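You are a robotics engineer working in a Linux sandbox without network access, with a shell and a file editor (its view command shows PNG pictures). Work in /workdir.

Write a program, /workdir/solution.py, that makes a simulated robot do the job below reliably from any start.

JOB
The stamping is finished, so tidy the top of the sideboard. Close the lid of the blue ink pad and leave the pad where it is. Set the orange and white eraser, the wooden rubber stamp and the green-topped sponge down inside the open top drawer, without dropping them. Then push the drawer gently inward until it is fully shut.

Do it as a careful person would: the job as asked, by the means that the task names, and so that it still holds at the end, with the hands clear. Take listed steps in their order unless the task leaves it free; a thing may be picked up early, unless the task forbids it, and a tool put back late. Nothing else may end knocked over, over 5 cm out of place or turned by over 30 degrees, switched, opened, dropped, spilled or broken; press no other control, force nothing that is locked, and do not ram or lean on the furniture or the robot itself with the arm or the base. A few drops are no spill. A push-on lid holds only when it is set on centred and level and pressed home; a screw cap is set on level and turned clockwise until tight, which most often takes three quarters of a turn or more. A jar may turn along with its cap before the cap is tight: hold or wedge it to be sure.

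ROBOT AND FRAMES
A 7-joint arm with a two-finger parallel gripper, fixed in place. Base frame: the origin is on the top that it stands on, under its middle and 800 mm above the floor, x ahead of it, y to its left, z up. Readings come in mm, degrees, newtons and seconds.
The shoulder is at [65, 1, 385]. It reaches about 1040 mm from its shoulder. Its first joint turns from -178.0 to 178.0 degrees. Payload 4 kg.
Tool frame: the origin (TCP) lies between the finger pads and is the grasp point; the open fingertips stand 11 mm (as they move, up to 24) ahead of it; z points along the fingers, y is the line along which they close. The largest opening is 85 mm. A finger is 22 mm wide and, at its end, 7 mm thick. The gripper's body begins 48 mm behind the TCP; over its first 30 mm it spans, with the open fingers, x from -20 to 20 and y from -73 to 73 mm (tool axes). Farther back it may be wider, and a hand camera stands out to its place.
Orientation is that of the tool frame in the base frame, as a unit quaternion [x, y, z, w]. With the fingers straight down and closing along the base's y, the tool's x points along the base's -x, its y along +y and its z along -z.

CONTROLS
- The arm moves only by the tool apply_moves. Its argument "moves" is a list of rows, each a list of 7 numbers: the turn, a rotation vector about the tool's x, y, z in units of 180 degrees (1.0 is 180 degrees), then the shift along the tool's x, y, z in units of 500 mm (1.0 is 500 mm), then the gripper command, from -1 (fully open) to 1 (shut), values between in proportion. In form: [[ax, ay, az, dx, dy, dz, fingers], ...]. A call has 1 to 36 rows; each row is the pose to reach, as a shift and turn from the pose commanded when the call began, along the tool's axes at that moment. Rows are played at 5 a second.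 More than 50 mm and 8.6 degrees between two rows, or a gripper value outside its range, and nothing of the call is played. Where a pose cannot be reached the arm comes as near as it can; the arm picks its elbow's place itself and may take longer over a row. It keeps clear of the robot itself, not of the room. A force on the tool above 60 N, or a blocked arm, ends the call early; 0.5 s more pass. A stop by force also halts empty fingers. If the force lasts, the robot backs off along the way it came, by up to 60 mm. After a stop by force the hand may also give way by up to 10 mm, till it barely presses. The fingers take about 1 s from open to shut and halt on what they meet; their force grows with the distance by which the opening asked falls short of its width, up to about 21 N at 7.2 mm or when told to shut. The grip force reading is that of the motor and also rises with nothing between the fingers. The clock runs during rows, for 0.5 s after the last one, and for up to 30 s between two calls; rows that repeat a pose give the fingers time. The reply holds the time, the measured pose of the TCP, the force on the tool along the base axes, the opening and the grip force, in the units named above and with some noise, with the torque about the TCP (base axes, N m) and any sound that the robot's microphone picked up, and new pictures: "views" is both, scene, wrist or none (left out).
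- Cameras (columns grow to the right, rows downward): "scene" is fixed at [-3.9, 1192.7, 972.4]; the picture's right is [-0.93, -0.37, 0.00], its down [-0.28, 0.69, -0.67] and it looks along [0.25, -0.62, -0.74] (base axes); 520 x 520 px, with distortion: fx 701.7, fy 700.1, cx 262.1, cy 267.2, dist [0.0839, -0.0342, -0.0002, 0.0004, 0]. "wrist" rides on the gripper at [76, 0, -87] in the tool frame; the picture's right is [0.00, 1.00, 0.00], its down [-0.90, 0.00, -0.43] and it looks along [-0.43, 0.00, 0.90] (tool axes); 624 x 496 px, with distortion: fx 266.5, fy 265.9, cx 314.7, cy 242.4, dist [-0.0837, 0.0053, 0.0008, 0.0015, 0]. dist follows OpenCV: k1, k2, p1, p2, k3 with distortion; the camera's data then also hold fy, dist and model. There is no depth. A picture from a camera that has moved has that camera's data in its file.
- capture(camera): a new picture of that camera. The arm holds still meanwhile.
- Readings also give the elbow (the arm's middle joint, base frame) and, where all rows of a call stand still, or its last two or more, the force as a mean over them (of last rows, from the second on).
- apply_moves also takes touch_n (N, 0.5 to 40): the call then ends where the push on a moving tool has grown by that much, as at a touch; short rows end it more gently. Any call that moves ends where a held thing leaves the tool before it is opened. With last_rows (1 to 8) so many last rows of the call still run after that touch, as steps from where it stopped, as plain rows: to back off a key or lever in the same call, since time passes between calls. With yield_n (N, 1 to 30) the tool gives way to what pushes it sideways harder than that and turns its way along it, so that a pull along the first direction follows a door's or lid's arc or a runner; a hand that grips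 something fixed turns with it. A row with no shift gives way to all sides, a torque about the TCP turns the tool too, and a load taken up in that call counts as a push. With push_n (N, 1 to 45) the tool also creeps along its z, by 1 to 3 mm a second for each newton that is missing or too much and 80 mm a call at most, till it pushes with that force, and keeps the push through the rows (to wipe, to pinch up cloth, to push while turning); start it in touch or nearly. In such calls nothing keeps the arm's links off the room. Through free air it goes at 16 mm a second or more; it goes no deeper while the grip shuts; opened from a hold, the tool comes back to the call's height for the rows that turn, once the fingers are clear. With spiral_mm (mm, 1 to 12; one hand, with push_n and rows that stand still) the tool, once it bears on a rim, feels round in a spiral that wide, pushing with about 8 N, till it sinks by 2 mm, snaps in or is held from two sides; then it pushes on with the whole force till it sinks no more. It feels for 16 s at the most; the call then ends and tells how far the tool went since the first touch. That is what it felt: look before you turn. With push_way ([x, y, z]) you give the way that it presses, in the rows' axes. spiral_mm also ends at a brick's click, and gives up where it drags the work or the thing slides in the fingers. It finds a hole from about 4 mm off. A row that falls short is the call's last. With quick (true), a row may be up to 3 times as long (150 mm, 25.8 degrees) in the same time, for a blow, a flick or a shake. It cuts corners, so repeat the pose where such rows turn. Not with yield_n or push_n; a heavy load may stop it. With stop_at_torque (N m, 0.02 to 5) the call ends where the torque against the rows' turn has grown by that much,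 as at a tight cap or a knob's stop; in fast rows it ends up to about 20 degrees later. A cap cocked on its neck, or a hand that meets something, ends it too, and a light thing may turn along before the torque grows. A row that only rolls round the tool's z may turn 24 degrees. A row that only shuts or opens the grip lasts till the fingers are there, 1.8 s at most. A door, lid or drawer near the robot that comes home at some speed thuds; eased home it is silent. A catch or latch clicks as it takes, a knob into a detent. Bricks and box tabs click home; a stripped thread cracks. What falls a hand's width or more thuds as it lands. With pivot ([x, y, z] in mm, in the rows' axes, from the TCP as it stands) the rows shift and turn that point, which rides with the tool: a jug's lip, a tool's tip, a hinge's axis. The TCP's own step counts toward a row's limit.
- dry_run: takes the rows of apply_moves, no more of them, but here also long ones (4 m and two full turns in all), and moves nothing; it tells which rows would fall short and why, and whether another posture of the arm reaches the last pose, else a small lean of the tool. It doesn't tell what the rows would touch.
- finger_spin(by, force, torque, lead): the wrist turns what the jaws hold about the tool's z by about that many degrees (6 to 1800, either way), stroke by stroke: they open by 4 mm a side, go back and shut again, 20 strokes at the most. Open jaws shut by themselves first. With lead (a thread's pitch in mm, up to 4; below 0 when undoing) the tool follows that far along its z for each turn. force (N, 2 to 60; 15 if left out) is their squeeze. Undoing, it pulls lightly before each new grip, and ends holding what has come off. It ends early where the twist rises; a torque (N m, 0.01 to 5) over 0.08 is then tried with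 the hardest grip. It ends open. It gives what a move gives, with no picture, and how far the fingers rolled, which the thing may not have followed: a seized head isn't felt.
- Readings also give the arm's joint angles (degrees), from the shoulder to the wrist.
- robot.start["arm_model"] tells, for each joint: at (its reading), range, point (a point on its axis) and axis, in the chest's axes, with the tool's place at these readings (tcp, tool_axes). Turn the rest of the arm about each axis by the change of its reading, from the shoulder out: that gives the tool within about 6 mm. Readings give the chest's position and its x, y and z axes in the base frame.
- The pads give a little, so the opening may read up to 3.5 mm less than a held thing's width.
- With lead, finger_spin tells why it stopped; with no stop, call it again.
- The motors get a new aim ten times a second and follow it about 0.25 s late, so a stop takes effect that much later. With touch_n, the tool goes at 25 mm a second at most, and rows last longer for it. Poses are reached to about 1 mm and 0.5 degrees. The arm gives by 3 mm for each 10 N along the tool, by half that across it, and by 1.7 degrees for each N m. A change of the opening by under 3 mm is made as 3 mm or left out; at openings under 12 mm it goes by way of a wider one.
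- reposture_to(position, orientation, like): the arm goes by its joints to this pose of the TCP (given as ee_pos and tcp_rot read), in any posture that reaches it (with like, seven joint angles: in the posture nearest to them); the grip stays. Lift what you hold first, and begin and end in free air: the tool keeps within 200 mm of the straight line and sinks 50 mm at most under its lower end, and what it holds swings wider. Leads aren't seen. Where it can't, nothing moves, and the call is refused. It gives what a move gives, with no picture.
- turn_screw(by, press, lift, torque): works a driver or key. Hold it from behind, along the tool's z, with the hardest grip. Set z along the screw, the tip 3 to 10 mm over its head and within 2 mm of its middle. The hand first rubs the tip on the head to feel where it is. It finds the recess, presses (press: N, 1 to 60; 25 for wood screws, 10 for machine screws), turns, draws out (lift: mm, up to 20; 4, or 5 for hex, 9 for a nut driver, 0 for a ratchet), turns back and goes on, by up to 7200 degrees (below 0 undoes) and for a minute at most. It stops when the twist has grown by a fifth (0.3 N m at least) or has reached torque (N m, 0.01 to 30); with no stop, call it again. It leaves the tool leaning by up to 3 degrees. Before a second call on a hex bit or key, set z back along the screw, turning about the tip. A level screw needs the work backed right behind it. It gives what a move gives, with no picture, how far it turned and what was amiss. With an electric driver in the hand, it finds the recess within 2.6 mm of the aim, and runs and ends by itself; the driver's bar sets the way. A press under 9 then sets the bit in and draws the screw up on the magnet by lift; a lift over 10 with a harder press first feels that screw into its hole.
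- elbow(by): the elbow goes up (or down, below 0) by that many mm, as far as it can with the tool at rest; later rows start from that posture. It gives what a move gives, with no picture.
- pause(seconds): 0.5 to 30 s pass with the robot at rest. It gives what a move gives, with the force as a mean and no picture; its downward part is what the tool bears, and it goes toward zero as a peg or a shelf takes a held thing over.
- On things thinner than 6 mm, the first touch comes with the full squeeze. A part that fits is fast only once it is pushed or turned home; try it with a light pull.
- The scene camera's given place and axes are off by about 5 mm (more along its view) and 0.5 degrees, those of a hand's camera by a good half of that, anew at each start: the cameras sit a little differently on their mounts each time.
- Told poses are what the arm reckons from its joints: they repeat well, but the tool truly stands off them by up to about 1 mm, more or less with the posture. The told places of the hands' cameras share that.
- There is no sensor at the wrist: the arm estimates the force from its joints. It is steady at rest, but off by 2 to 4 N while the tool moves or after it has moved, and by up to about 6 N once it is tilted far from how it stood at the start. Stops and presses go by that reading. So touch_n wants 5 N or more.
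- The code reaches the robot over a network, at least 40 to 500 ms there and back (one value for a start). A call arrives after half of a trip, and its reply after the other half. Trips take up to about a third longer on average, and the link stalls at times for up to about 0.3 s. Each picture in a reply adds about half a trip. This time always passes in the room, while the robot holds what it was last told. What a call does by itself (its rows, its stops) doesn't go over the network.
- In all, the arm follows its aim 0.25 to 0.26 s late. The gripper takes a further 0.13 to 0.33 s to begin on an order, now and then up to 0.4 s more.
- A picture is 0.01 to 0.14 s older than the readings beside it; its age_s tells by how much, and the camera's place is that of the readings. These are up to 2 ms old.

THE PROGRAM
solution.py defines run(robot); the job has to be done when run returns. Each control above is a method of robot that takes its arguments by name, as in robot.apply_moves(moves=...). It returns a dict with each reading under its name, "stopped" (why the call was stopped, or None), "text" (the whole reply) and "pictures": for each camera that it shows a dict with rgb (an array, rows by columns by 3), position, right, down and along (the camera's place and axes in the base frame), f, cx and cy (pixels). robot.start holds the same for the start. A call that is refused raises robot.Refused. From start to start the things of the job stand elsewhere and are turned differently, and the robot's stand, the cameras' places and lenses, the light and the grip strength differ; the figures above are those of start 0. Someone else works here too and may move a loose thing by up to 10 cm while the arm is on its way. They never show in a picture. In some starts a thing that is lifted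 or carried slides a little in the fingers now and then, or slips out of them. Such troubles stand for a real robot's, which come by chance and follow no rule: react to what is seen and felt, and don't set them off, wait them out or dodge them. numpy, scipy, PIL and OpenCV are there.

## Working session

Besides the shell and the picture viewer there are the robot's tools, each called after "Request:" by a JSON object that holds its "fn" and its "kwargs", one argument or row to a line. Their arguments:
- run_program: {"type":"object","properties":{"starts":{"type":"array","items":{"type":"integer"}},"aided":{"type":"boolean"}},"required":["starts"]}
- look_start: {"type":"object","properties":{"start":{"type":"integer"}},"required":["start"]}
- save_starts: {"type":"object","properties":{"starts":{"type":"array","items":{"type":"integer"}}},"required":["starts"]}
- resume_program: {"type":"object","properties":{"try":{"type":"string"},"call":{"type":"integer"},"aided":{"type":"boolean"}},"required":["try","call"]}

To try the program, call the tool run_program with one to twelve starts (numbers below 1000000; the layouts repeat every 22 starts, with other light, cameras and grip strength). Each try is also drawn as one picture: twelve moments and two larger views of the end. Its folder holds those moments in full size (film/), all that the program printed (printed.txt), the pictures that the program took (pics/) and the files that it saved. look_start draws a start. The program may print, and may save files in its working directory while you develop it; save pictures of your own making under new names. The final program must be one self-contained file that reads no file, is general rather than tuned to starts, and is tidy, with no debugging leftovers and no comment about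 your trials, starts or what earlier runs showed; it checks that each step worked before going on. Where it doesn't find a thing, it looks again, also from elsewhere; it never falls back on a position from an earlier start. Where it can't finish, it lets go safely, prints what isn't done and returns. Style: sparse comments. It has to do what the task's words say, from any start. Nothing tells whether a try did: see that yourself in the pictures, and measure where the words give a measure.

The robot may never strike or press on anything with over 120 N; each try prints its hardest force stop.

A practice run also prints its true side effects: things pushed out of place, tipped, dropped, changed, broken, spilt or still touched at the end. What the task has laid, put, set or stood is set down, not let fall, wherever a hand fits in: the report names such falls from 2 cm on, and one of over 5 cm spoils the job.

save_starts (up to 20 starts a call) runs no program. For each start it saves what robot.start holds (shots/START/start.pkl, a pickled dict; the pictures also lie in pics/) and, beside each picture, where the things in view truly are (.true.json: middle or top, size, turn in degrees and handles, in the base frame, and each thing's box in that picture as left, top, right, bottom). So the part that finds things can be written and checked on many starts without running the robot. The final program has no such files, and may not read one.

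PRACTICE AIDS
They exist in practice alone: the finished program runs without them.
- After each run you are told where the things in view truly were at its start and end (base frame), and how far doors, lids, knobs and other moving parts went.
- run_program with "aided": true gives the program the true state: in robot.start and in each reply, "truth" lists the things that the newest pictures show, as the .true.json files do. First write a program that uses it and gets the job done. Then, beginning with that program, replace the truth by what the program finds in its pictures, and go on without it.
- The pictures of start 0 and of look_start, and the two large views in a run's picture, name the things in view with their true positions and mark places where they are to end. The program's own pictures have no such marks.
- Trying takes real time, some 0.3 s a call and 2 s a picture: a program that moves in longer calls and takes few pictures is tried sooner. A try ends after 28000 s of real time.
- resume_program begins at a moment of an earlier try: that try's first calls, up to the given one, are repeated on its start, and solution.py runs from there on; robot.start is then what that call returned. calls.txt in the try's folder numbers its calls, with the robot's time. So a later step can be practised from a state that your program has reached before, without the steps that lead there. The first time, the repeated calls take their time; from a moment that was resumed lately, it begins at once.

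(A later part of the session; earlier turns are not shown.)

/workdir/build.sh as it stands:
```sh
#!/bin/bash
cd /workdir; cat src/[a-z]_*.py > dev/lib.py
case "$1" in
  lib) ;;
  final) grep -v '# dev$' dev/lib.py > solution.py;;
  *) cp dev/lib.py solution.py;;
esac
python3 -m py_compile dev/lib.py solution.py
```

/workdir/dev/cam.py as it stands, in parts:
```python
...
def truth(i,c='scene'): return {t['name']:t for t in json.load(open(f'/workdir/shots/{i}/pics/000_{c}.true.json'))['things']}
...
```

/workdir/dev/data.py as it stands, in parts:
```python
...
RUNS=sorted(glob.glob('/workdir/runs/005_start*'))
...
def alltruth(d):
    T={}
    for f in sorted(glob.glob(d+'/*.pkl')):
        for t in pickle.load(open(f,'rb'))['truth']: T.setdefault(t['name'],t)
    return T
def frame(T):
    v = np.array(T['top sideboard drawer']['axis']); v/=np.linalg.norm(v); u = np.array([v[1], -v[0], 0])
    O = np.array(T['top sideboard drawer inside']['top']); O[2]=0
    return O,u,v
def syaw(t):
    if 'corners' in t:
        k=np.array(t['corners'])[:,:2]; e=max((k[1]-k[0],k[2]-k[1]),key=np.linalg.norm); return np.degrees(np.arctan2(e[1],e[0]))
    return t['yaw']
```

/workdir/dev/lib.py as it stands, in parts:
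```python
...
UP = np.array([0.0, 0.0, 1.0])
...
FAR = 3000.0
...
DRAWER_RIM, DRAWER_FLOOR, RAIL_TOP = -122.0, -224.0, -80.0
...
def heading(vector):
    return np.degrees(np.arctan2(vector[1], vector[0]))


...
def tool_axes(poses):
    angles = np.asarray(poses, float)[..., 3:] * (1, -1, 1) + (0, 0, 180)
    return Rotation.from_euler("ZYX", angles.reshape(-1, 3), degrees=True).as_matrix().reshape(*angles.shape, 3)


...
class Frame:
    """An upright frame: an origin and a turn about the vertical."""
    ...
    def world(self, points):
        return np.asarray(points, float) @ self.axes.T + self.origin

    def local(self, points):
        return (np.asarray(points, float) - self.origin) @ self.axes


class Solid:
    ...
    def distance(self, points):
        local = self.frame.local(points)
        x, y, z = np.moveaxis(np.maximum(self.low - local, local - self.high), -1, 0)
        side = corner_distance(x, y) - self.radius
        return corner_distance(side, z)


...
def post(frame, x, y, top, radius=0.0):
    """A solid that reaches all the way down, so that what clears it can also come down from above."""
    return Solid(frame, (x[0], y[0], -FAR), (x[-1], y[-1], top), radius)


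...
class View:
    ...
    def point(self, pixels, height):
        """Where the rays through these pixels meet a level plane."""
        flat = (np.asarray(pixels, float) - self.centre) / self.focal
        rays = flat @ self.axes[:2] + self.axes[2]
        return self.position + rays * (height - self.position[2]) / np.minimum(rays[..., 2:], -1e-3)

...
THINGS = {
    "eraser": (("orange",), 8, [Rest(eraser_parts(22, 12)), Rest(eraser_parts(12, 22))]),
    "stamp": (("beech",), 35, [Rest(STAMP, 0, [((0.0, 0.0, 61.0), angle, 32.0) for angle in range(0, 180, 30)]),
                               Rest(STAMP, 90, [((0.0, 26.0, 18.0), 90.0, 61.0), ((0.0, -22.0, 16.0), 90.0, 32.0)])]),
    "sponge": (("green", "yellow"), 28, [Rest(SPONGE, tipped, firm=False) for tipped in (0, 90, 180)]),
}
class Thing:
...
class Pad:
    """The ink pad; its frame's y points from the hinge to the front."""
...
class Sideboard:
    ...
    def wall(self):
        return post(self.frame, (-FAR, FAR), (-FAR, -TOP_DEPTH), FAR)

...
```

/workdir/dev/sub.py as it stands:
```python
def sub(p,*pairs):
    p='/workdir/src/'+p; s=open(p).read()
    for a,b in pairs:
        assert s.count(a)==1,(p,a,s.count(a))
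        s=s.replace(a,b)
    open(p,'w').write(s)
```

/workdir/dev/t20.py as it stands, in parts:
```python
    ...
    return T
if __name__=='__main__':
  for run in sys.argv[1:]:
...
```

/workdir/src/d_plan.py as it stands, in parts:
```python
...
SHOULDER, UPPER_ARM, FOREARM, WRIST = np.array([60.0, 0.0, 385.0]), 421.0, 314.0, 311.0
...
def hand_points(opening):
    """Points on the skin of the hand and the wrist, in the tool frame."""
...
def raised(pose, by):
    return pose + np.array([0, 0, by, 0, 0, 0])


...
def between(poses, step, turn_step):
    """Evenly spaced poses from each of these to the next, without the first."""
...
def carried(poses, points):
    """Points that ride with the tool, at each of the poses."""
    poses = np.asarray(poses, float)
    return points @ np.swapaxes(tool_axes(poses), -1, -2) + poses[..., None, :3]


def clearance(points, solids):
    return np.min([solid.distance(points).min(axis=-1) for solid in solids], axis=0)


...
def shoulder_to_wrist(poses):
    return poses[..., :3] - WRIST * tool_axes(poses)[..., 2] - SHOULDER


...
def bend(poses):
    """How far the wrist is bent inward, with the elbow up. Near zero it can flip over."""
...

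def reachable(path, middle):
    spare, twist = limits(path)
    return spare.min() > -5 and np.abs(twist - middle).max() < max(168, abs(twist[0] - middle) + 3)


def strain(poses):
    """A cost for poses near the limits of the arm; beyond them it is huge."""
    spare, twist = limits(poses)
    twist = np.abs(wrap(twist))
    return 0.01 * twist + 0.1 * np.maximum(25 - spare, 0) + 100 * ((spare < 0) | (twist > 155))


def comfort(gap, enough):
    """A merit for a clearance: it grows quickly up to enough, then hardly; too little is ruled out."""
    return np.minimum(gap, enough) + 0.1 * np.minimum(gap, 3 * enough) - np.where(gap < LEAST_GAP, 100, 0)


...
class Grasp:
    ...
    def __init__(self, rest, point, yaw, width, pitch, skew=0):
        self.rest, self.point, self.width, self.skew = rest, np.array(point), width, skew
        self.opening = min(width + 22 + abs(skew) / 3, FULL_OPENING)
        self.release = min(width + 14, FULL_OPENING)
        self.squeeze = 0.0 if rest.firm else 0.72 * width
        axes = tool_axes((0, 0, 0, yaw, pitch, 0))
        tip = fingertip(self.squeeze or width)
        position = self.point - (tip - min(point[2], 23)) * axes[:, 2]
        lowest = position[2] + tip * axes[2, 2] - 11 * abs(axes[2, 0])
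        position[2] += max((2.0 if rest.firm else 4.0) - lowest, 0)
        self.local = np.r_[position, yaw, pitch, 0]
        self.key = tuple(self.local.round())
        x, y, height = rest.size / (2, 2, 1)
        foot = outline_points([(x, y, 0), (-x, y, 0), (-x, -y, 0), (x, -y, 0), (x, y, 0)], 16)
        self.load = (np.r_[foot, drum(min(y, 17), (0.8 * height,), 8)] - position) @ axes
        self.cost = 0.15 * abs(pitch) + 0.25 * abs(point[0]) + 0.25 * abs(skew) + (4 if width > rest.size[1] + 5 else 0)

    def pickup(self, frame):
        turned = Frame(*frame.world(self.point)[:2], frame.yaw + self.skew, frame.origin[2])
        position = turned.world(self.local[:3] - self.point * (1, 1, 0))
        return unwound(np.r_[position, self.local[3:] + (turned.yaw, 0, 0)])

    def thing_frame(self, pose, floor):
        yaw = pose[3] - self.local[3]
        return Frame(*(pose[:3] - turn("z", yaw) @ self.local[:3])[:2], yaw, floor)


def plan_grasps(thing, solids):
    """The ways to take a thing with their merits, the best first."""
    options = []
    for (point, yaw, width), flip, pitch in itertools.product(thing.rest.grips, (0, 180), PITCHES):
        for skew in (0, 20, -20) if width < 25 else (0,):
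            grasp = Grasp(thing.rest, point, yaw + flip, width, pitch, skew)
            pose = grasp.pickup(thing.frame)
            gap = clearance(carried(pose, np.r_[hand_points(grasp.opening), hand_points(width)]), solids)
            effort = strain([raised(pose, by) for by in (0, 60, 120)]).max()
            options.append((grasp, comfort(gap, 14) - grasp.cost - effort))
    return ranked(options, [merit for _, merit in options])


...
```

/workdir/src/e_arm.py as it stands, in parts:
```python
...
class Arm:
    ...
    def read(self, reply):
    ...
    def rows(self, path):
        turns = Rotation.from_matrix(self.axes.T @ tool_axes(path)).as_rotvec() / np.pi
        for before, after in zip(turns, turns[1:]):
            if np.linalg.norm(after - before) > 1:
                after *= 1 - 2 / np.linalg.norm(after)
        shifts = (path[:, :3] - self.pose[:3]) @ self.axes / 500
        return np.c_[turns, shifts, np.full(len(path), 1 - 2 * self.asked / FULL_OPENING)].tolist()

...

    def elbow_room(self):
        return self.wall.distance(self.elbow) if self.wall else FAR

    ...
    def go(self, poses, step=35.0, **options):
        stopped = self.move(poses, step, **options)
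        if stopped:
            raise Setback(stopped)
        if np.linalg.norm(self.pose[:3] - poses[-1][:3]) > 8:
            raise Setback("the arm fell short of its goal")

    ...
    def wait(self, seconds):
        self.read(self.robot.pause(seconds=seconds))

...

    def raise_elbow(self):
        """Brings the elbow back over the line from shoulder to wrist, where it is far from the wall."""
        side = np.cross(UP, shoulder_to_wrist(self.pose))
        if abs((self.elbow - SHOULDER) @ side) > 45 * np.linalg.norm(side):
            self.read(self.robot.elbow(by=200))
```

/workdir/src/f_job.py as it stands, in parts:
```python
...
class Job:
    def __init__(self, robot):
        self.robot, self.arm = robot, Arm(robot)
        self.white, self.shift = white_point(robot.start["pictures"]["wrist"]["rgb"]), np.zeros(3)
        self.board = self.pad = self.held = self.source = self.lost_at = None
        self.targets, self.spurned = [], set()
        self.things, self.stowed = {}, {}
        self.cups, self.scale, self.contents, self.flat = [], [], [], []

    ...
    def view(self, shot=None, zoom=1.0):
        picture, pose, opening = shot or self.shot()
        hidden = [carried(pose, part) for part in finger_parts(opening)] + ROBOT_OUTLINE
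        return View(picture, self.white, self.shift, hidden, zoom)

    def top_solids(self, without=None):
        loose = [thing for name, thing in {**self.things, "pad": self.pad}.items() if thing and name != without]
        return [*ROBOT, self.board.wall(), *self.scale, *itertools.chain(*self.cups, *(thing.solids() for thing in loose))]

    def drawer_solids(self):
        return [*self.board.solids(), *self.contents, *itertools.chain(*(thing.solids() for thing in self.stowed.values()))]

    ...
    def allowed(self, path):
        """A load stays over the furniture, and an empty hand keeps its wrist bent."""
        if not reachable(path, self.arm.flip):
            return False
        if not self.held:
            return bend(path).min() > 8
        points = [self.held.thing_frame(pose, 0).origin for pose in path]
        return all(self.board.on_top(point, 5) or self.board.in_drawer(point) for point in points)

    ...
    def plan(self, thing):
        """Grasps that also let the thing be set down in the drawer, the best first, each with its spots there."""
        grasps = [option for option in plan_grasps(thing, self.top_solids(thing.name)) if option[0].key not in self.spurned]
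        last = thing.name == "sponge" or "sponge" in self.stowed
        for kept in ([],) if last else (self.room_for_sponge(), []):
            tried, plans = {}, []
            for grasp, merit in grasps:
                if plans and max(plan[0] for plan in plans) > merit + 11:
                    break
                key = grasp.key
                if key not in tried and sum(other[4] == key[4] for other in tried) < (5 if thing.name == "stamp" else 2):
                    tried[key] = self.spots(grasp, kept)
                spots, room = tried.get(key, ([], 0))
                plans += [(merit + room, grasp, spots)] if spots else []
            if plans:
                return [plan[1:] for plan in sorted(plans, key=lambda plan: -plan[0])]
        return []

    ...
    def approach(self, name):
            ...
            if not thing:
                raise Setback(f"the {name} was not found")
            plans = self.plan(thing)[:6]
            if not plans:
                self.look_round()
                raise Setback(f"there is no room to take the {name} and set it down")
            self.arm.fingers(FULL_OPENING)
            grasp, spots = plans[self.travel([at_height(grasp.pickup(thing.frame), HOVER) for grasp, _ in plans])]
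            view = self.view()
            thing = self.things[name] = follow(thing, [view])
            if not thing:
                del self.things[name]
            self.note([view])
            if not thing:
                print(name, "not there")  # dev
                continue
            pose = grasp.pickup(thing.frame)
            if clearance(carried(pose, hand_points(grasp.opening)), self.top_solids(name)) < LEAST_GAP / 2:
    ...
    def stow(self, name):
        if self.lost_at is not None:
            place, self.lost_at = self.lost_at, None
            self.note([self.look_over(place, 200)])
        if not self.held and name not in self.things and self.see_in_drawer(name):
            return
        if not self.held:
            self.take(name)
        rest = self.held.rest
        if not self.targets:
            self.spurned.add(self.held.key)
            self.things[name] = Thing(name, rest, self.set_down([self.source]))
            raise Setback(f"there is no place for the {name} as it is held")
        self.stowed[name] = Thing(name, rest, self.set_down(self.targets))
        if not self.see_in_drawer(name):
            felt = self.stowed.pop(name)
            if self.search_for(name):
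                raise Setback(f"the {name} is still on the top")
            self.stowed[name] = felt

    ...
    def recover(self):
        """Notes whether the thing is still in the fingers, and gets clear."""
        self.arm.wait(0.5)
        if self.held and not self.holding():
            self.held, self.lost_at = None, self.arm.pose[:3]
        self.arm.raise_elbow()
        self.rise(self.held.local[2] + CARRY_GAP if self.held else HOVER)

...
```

Request:
{"fn": "resume_program", "kwargs": {
  "try": "022_start76",
  "call": 81
}}

```text
start 76: the program ran to its end; ended at 126 s after 18 calls; force stops 0; side effects: none; picture: runs/023_start76/film.png
truly, at the start (base frame, mm): ink pad lid middle [575.0, 371.0, 40.0], turned to 110.2 degrees (shut 0.0, open 180.0); eraser middle [299.0, 145.0, 6.0], turned 148.0 degrees; top sideboard drawer inside top [285.0, 493.0, -224.0], turned -135.0 degrees; rubber stamp middle [446.0, 490.0, 39.0], turned -166.0 degrees; sponge middle [320.0, 343.0, 16.0]; top sideboard drawer middle [244.0, 534.0, -170.0], slid to 220.0 (shut 0.0, open 308.0); ink pad middle [537.0, 409.0, 6.0], turned 135.0 degrees; mug middle [445.0, 176.0, 48.0], turned -165.0 degrees; tumbler middle [551.0, 268.0, 46.0], turned -135.0 degrees; letter scale tare button middle [516.0, 623.0, 19.0], slid to -0.0 (shut 0.0, open 2.0); letter scale middle [615.0, 601.0, 9.0], turned -135.0 degrees
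truly, at the end (base frame, mm): ink pad lid middle [537.0, 410.0, 13.0], turned to -0.0 degrees (shut 0.0, open 180.0); eraser middle [385.0, 123.0, 6.0], turned 150.0 degrees; top sideboard drawer inside top [285.0, 493.0, -224.0], turned -135.0 degrees; rubber stamp middle [446.0, 490.0, 39.0], turned -166.0 degrees; sponge middle [320.0, 343.0, 16.0]; top sideboard drawer middle [244.0, 534.0, -170.0], slid to 220.0 (shut 0.0, open 308.0); mug middle [445.0, 176.0, 48.0], turned -165.0 degrees; tumbler middle [551.0, 268.0, 46.0], turned -135.0 degrees; ink pad middle [537.0, 410.0, 6.0], turned 135.0 degrees; ruler middle [361.0, 417.0, -223.0], turned -135.0 degrees
truly, parts that move: ink pad lid turns from 0 (shut) to 180 (open) degrees: 110.2 at the start, -0 to 110.2 on the way, -0 at the end; top sideboard drawer slides from 0 (shut) to 308 (open) mm: 220 at the start, 220 to 220 on the way, 220 at the end; letter scale tare button slides from 0 (shut) to 2 (open) mm: -0 at the start, -0 to -0 on the way, -0 at the end; desk lamp switch slides from 0 (shut) to 2 (open) mm: -0 at the start, -0 to -0 on the way, -0 at the end
None
None
the elbow is too near the wall
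the elbow is too near the wall
110.0 [384, 122, 150, -122, -12, -0] q [25, 29, 16, 134, -63, 19, -73] w 0 f [-0.9, 0.7, 1.6] o 85.1 0.0  None
111.0 [383, 122, 120, -122, -12, -0] q [16, 34, 4, 135, -78, 12, -57] w 125 f [-0.6, 0.2, 2.5] o 85.1 0.1  None
112.0 [384, 121, 108, -122, -12, 0] q [10, 37, -3, 135, -99, 7, -36] w 97 f [0.2, 0.7, 2.3] o 85.1 0.0  None
112.7 [384, 121, 92, -122, -12, -0] q [16, 40, 5, 135, -105, 13, -30] w 113 f [0.7, 2.5, 2.4] o 85.1 0.1  None
113.5 [384, 122, 78, -122, -12, -0] q [20, 43, 10, 135, -111, 17, -24] w 120 f [0.4, 2, 1.3] o 85.1 0.0  None
114.2 [384, 122, 78, -122, -12, -0] q [20, 43, 10, 135, -112, 17, -24] w 122 f [0.2, 2.4, 1.5] o 85.1 0.0  None
115.4 [384, 122, 64, -122, -12, -0] q [23, 46, 13, 135, -116, 20, -20] w 126 f [1, 1.6, 1.5] o 85.1 0.1  None
116.2 [384, 122, 64, -122, -12, -0] q [23, 46, 14, 135, -116, 20, -20] w 126 f [0.9, 1.7, 1.5] o 85.1 0.0  None
117.4 [384, 122, 49, -121, -12, 0] q [25, 49, 17, 136, -120, 24, -16] w 132 f [1.5, -0.2, 2.3] o 85.1 0.1  None
118.8 [384, 122, 49, -121, -12, 0] q [16, 48, 5, 135, -134, 17, 0] w 91 f [1.6, -0.2, 1.4] o 85.1 0.1  None
119.5 [384, 121, 44, -122, -12, -0] q [16, 49, 4, 135, -134, 17, -0] w 87 f [0.7, 1.8, 1.7] o 85.1 0.0  None
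120.3 [384, 122, 40, -122, -12, -0] q [17, 50, 5, 135, -135, 18, -0] w 88 f [0.7, 1.4, 1.1] o 85.1 0.0  None
121.2 [384, 122, 35, -121, -13, -0] q [17, 51, 6, 135, -135, 20, 1] w 89 f [1.7, 1, 1.1] o 85.1 0.0  None
122.0 [384, 122, 44, -121, -13, -0] q [16, 49, 6, 135, -134, 18, 0] w 90 f [0.4, 1.5, 0.3] o 85.1 0.0  None
122.7 [384, 122, 53, -122, -13, -0] q [16, 48, 4, 135, -133, 17, -1] w 89 f [2.3, 1.5, 0.1] o 85.1 0.0  None
123.5 [383, 122, 62, -122, -12, -1] q [13, 46, 1, 135, -131, 13, -3] w 83 f [2.4, 1.9, 1.5] o 85.1 0.1  None
124.2 [385, 122, 70, -122, -12, 0] q [14, 44, 1, 135, -131, 12, -4] w 89 f [1.9, 2.2, -0.2] o 85.1 0.1  None
125.0 [384, 122, 80, -122, -12, -0] q [10, 42, -3, 135, -129, 9, -6] w 79 f [0.8, 2.4, 0.2] o 85.1 0.0  None
125.8 [384, 122, 94, -121, -12, -0] q [7, 40, -8, 135, -127, 5, -7] w 76 f [-0.7, 1, -1.1] o 85.1 0.0  None
```

```bash
cd /workdir/dev; python - <<'E'
from sub import sub
s=open('/workdir/src/e_arm.py').read()
a=s.index('    def elbow_room('); b=s.index('    def go(')
s=s[:a]+'''    def wall_gap(self, point):
        return self.wall.distance(point) if self.wall else FAR

    def move(self, poses, step=35.0, touch=None, smooth=False):
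        """Goes through the poses, resting at each unless smooth. Returns why it was stopped, or None.

        The elbow swings as the arm sees fit, so no call is long enough to bring it to the wall.
        """
        poses = np.array([self.pose, *poses])
        poses[1:, 3] -= 360 * np.round((poses[1, 3] - poses[0, 3]) / 360)
        path, swing = between(poses if smooth else np.repeat(poses, 2, axis=0)[1:], step, 7), 0.7
        if self.wall and elbow_room(path, self.wall).min() < 170:
            path, swing = between([self.pose, *path], 8, 1.5), 3.0
        options = {"touch_n": touch} if touch else {}
        while len(path):
            gap = self.wall_gap(self.elbow)
            lengths = np.linalg.norm(np.diff(np.r_[[self.pose], path], axis=0) * (1, 1, 1, 5, 9, 9), axis=1)
            count = np.clip(np.searchsorted(swing * np.cumsum(lengths), gap - 70), 1, 36)
            stopped = self.read(self.robot.apply_moves(moves=self.rows(path[:count]), **options))
            if stopped:
                return stopped
            path = path[count:]
            self.closest = min(getattr(self, "closest", 999), self.wall_gap(self.elbow))  # dev
            if self.pose[2] > 0:
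                self.raise_elbow()
            if self.wall_gap(self.elbow) < min(75, gap - 2):
                return "the elbow is too near the wall"
        return None

'''+s[b:]
a=s.index('    def raise_elbow(')
s=s[:a]+'''    def raise_elbow(self):
        """Brings the elbow back over the line from shoulder to wrist, unless that takes it near the wall."""
        side = np.cross(UP, shoulder_to_wrist(self.pose))
        offset = side * ((self.elbow - SHOULDER) @ side) / (side @ side)
        now, then = self.wall_gap(self.elbow), self.wall_gap(self.elbow - offset)
        if np.linalg.norm(offset) > (20 if now < 130 else 45) and then > min(now, 150):
            self.read(self.robot.elbow(by=200))
'''
open('/workdir/src/e_arm.py','w').write(s)
sub('d_plan.py',('''def reachable(path, middle):''','''def elbow_room(poses, wall):
    """How near the wall the elbow may come: as the wrist gets straight, it swings into line with the hand."""
    in_line = poses[..., :3] - (WRIST + FOREARM) * tool_axes(poses)[..., 2]
    return wall.distance(in_line) + 6 * np.maximum(bend(poses) - 10, 0)


def reachable(path, middle):'''),
('''def plan_grasps(thing, solids):
    """The ways to take a thing with their merits, the best first."""
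''','''def plan_grasps(thing, solids, wall, failed):
    """The ways to take a thing with their merits, the best first; those that have failed count for less."""
'''),
('''            effort = strain([raised(pose, by) for by in (0, 60, 120)]).max()
            options.append((grasp, comfort(gap, 14) - grasp.cost - effort))
''','''            effort = strain([raised(pose, by) for by in (0, 60, 120)]).max() + 0.08 * max(150 - elbow_room(pose, wall), 0)
            options.append((grasp, comfort(gap, 14) - grasp.cost - effort - 5 * failed.count(grasp.kind)))
'''),
('''        self.key = tuple(self.local.round())
''','''        self.kind = rest, yaw, pitch
'''))
sub('f_job.py',
('''        self.board = self.pad = self.held = self.source = self.lost_at = None
        self.targets, self.spurned = [], set()
''','''        self.board = self.pad = self.chosen = self.held = self.source = self.lost_at = None
        self.targets, self.failed = [], []
'''),
('''        grasps = [option for option in plan_grasps(thing, self.top_solids(thing.name)) if option[0].key not in self.spurned]
''','''        grasps = plan_grasps(thing, self.top_solids(thing.name), self.board.wall(), self.failed)
'''),
('''                key = grasp.key
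''','''                key = tuple(grasp.local.round())
'''),
('''            self.spurned.add(self.held.key)
''',''),
('''            view = self.view()
            thing = self.things[name] = follow''','''            self.chosen, view = grasp.kind, self.view()
            thing = self.things[name] = follow'''),
('''        self.arm.wait(0.5)
''','''        self.failed.append(self.chosen)
        self.arm.wait(0.5)
'''),
('''        if not reachable(path, self.arm.flip):
''','''        if not reachable(path, self.arm.flip) or elbow_room(path, self.board.wall()).min() < 100:
'''))
E
cd ..; ./build.sh; cd dev; cat > t26.py <<'E'
# offline: every layout, things moved at random by up to 100 mm -> is there a plan?
from util import *
import cam,time,sys
NM={'eraser':'eraser','stamp':'rubber stamp','sponge':'sponge'}
def scene(i):
    T={}
    for j in (i,i+22):
        if j<40:
            for c in ('scene','wrist'): T={**cam.truth(j,c),**T}
    for d in RUNS:
        if int(d[-2:])%22==i: T={**alltruth(d),**T}
    if not all(k in T for k in ('mug','eraser','rubber stamp','sponge')): return None
    O,u,v=frame(T); yaw=heading(u); b=Sideboard(*(O-20*v)[:2],yaw,220); F=b.frame
    sub=lambda x,y,a=0: Frame(*F.world((x,y,0))[:2],yaw+a)
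    pad=Pad(*(T['ink pad']['centre'] if 'ink pad' in T else np.array(T['ink pad lid']['centre'])+51*v)[:2],yaw,0)
    m=F.local(T['mug']['centre'])+(15,-9,0); mf=sub(m[0],m[1],152)
    cups=[post(mf,(0,),(0,),96,42),post(mf,(0,64),(0,),85,9),post(sub(m[0]+126,m[1]),(0,),(0,),96,42)]
    th={n:Thing(n,THINGS[n][2][0],Frame(*T[NM[n]]['centre'][:2],syaw(T[NM[n]]))) for n in NM}
    J=Job.__new__(Job); J.board=b; J.pad=pad; J.things=th; J.stowed={}; J.cups=[cups]; J.scale=[post(sub(310,-135),(-85,85),(-110,110),23)]
    J.contents=[post(sub(-64,86,-5),(-67,67),(-10,10),-204)]; J.flat=[post(sub(89,38),(-37,37),(-48,48),-204)]; J.failed=[]
    return J
def describe(J,n):
    th=J.things[n]; pl=J.plan(th); F=J.board.frame
    if not pl: return f" | {n[:2]} NONE"
    g,sp=pl[0]; gp=g.pickup(th.frame); ps=sp[0]; S=J.top_solids(n)
    gap=min(clearance(carried(ps,hand_points(g.release)),J.drawer_solids()),clearance(carried(ps,g.load),J.drawer_solids()))
    out=f" | {n[:2]} w{g.width:.0f} p{gp[4]:.0f} k{g.skew} o{g.point[0]:.0f} g{clearance(carried(gp,hand_points(g.opening)),S):.0f} e{elbow_room(gp,J.board.wall()):.0f}>{F.local(ps[:3])[:2].round()} g{gap:.0f}"
    J.stowed[n]=Thing(n,g.rest,g.thing_frame(ps,DRAWER_FLOOR))
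    return out
if __name__=='__main__':
  for i in (map(int,sys.argv[1:]) if sys.argv[1:] else range(22)):
    J=scene(i)
    if not J: print(i,'missing'); continue
    out=str(i)
    for n in NM: out+=describe(J,n); del J.things[n]
    print(out,flush=True)
E
(python t26.py $(seq 0 10) > /tmp/a.txt &  python t26.py $(seq 11 21) > /tmp/b.txt; wait); cat /tmp/a.txt /tmp/b.txt
```

```text
0 | er w22 p-12 k0 o0 g52 e208>[ -0. 132.] g13 | st w32 p0 k0 o0 g41 e560>[-54. 124.] g12 | sp w60 p0 k0 o0 g24 e402>[75. 81.] g19
1 | er w22 p-12 k0 o0 g64 e291>[ -0. 132.] g13 | st w32 p-12 k0 o0 g38 e475>[-60. 135.] g16 | sp w60 p0 k0 o0 g153 e411>[75. 81.] g19
2 | er w62 p-32 k0 o0 g36 e503>[-150.   88.] g15 | st w32 p0 k0 o0 g101 e576>[-27. 122.] g13 | sp w60 p0 k0 o0 g58 e270>[75. 81.] g19
3 | er w22 p-32 k0 o0 g76 e589>[-135.   48.] g10 | st w32 p0 k0 o0 g70 e370>[-27. 122.] g13 | sp w60 p0 k0 o0 g81 e492>[75. 81.] g19
4 | er w22 p-12 k0 o9 g13 e415>[  3. 142.] g13 | st w32 p0 k0 o0 g48 e449>[-51. 124.] g11 | sp w60 p0 k0 o0 g71 e338>[75. 81.] g19
5 | er w22 p-12 k0 o0 g57 e380>[ -3. 132.] g13 | st w32 p0 k0 o0 g55 e369>[-57. 124.] g12 | sp w60 p0 k0 o0 g98 e556>[63. 74.] g17
6 | er w22 p-12 k0 o0 g28 e685>[ -3. 132.] g13 | st w32 p0 k0 o0 g35 e446>[-57. 124.] g12 | sp w60 p0 k0 o0 g84 e518>[63. 74.] g17
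7 | er w22 p-12 k0 o0 g83 e501>[ -0. 132.] g13 | st w32 p0 k0 o0 g82 e655>[-54. 124.] g12 | sp w60 p0 k0 o0 g24 e355>[75. 81.] g19
8 | er w22 p22 k0 o0 g13 e191>[ 18. 127.] g12 | st w32 p0 k0 o0 g49 e557>[-48. 125.] g10 | sp w60 p0 k0 o0 g54 e221>[75. 76.] g19
9 | er w22 p-12 k0 o0 g17 e455>[ -0. 132.] g13 | st w32 p0 k0 o0 g63 e495>[-54. 124.] g11 | sp w60 p0 k0 o0 g50 e227>[75. 81.] g19
10 | er w22 p-12 k0 o0 g61 e311>[ -0. 132.] g13 | st w32 p0 k0 o0 g64 e569>[-54. 124.] g12 | sp w60 p0 k0 o0 g100 e350>[75. 81.] g19
11 | er w22 p-12 k0 o0 g86 e162>[ -0. 132.] g13 | st w32 p0 k0 o0 g61 e594>[-54. 124.] g12 | sp w60 p0 k0 o0 g91 e477>[75. 81.] g19
12 | er w22 p-12 k0 o0 g84 e276>[  0. 132.] g13 | st w32 p0 k0 o0 g87 e427>[-54. 124.] g12 | sp w60 p0 k0 o0 g31 e412>[75. 81.] g19
13 | er w22 p-12 k0 o0 g22 e409>[ -0. 132.] g13 | st w32 p0 k0 o0 g43 e395>[-54. 124.] g12 | sp w60 p0 k0 o0 g34 e298>[75. 81.] g19
14 | er w22 p22 k20 o18 g5 e530>[  6. 122.] g12 | st w32 p0 k0 o0 g66 e399>[-45. 127.] g10 | sp w60 p0 k0 o0 g41 e236>[75. 81.] g19
15 | er w22 p-12 k0 o0 g50 e180>[ -0. 132.] g13 | st w32 p0 k0 o0 g66 e649>[-54. 124.] g11 | sp w60 p0 k0 o0 g102 e443>[75. 81.] g19
16 | er w62 p-32 k0 o0 g42 e319>[-150.   88.] g15 | st w32 p0 k0 o0 g43 e280>[-27. 122.] g13 | sp w60 p0 k0 o0 g20 e392>[75. 81.] g19
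17 | er w22 p22 k0 o0 g28 e355>[ 18. 127.] g12 | st w32 p0 k0 o0 g91 e566>[-48. 124.] g10 | sp w60 p0 k0 o0 g122 e372>[75. 76.] g19
18 | er w22 p-32 k0 o0 g28 e547>[-135.   48.] g10 | st w32 p0 k0 o0 g37 e362>[-27. 122.] g13 | sp w60 p0 k0 o0 g82 e355>[75. 81.] g19
19 | er w22 p-12 k0 o0 g17 e188>[  0. 132.] g13 | st w32 p0 k0 o0 g33 e248>[-54. 124.] g12 | sp w60 p0 k0 o0 g16 e233>[75. 81.] g19
20 | er w22 p-12 k0 o0 g19 e213>[ -0. 132.] g13 | st w32 p0 k0 o0 g57 e299>[-54. 124.] g12 | sp w60 p0 k0 o0 g98 e528>[75. 81.] g19
21 | er w62 p-22 k0 o0 g39 e396>[-150.   91.] g13 | st w32 p0 k0 o0 g43 e368>[-27. 122.] g13 | sp w60 p0 k0 o0 g52 e245>[75. 81.] g19
```

```bash
cd /workdir; ls; cat build.sh; wc -l src/*.py solution.py
```

```text
__pycache__
build.sh
dev
pics
runs
shots
solution.py
src
start0
view
#!/bin/bash
cd /workdir; cat src/[a-z]_*.py > dev/lib.py
case "$1" in
  lib) ;;
  final) grep -v '# dev$' dev/lib.py > solution.py;;
  *) cp dev/lib.py solution.py;;
esac
python3 -m py_compile dev/lib.py solution.py
   137 src/a_head.py
   193 src/b_vision.py
   276 src/c_things.py
   274 src/d_plan.py
    94 src/e_arm.py
   465 src/f_job.py
  1439 solution.py
  2878 total
```

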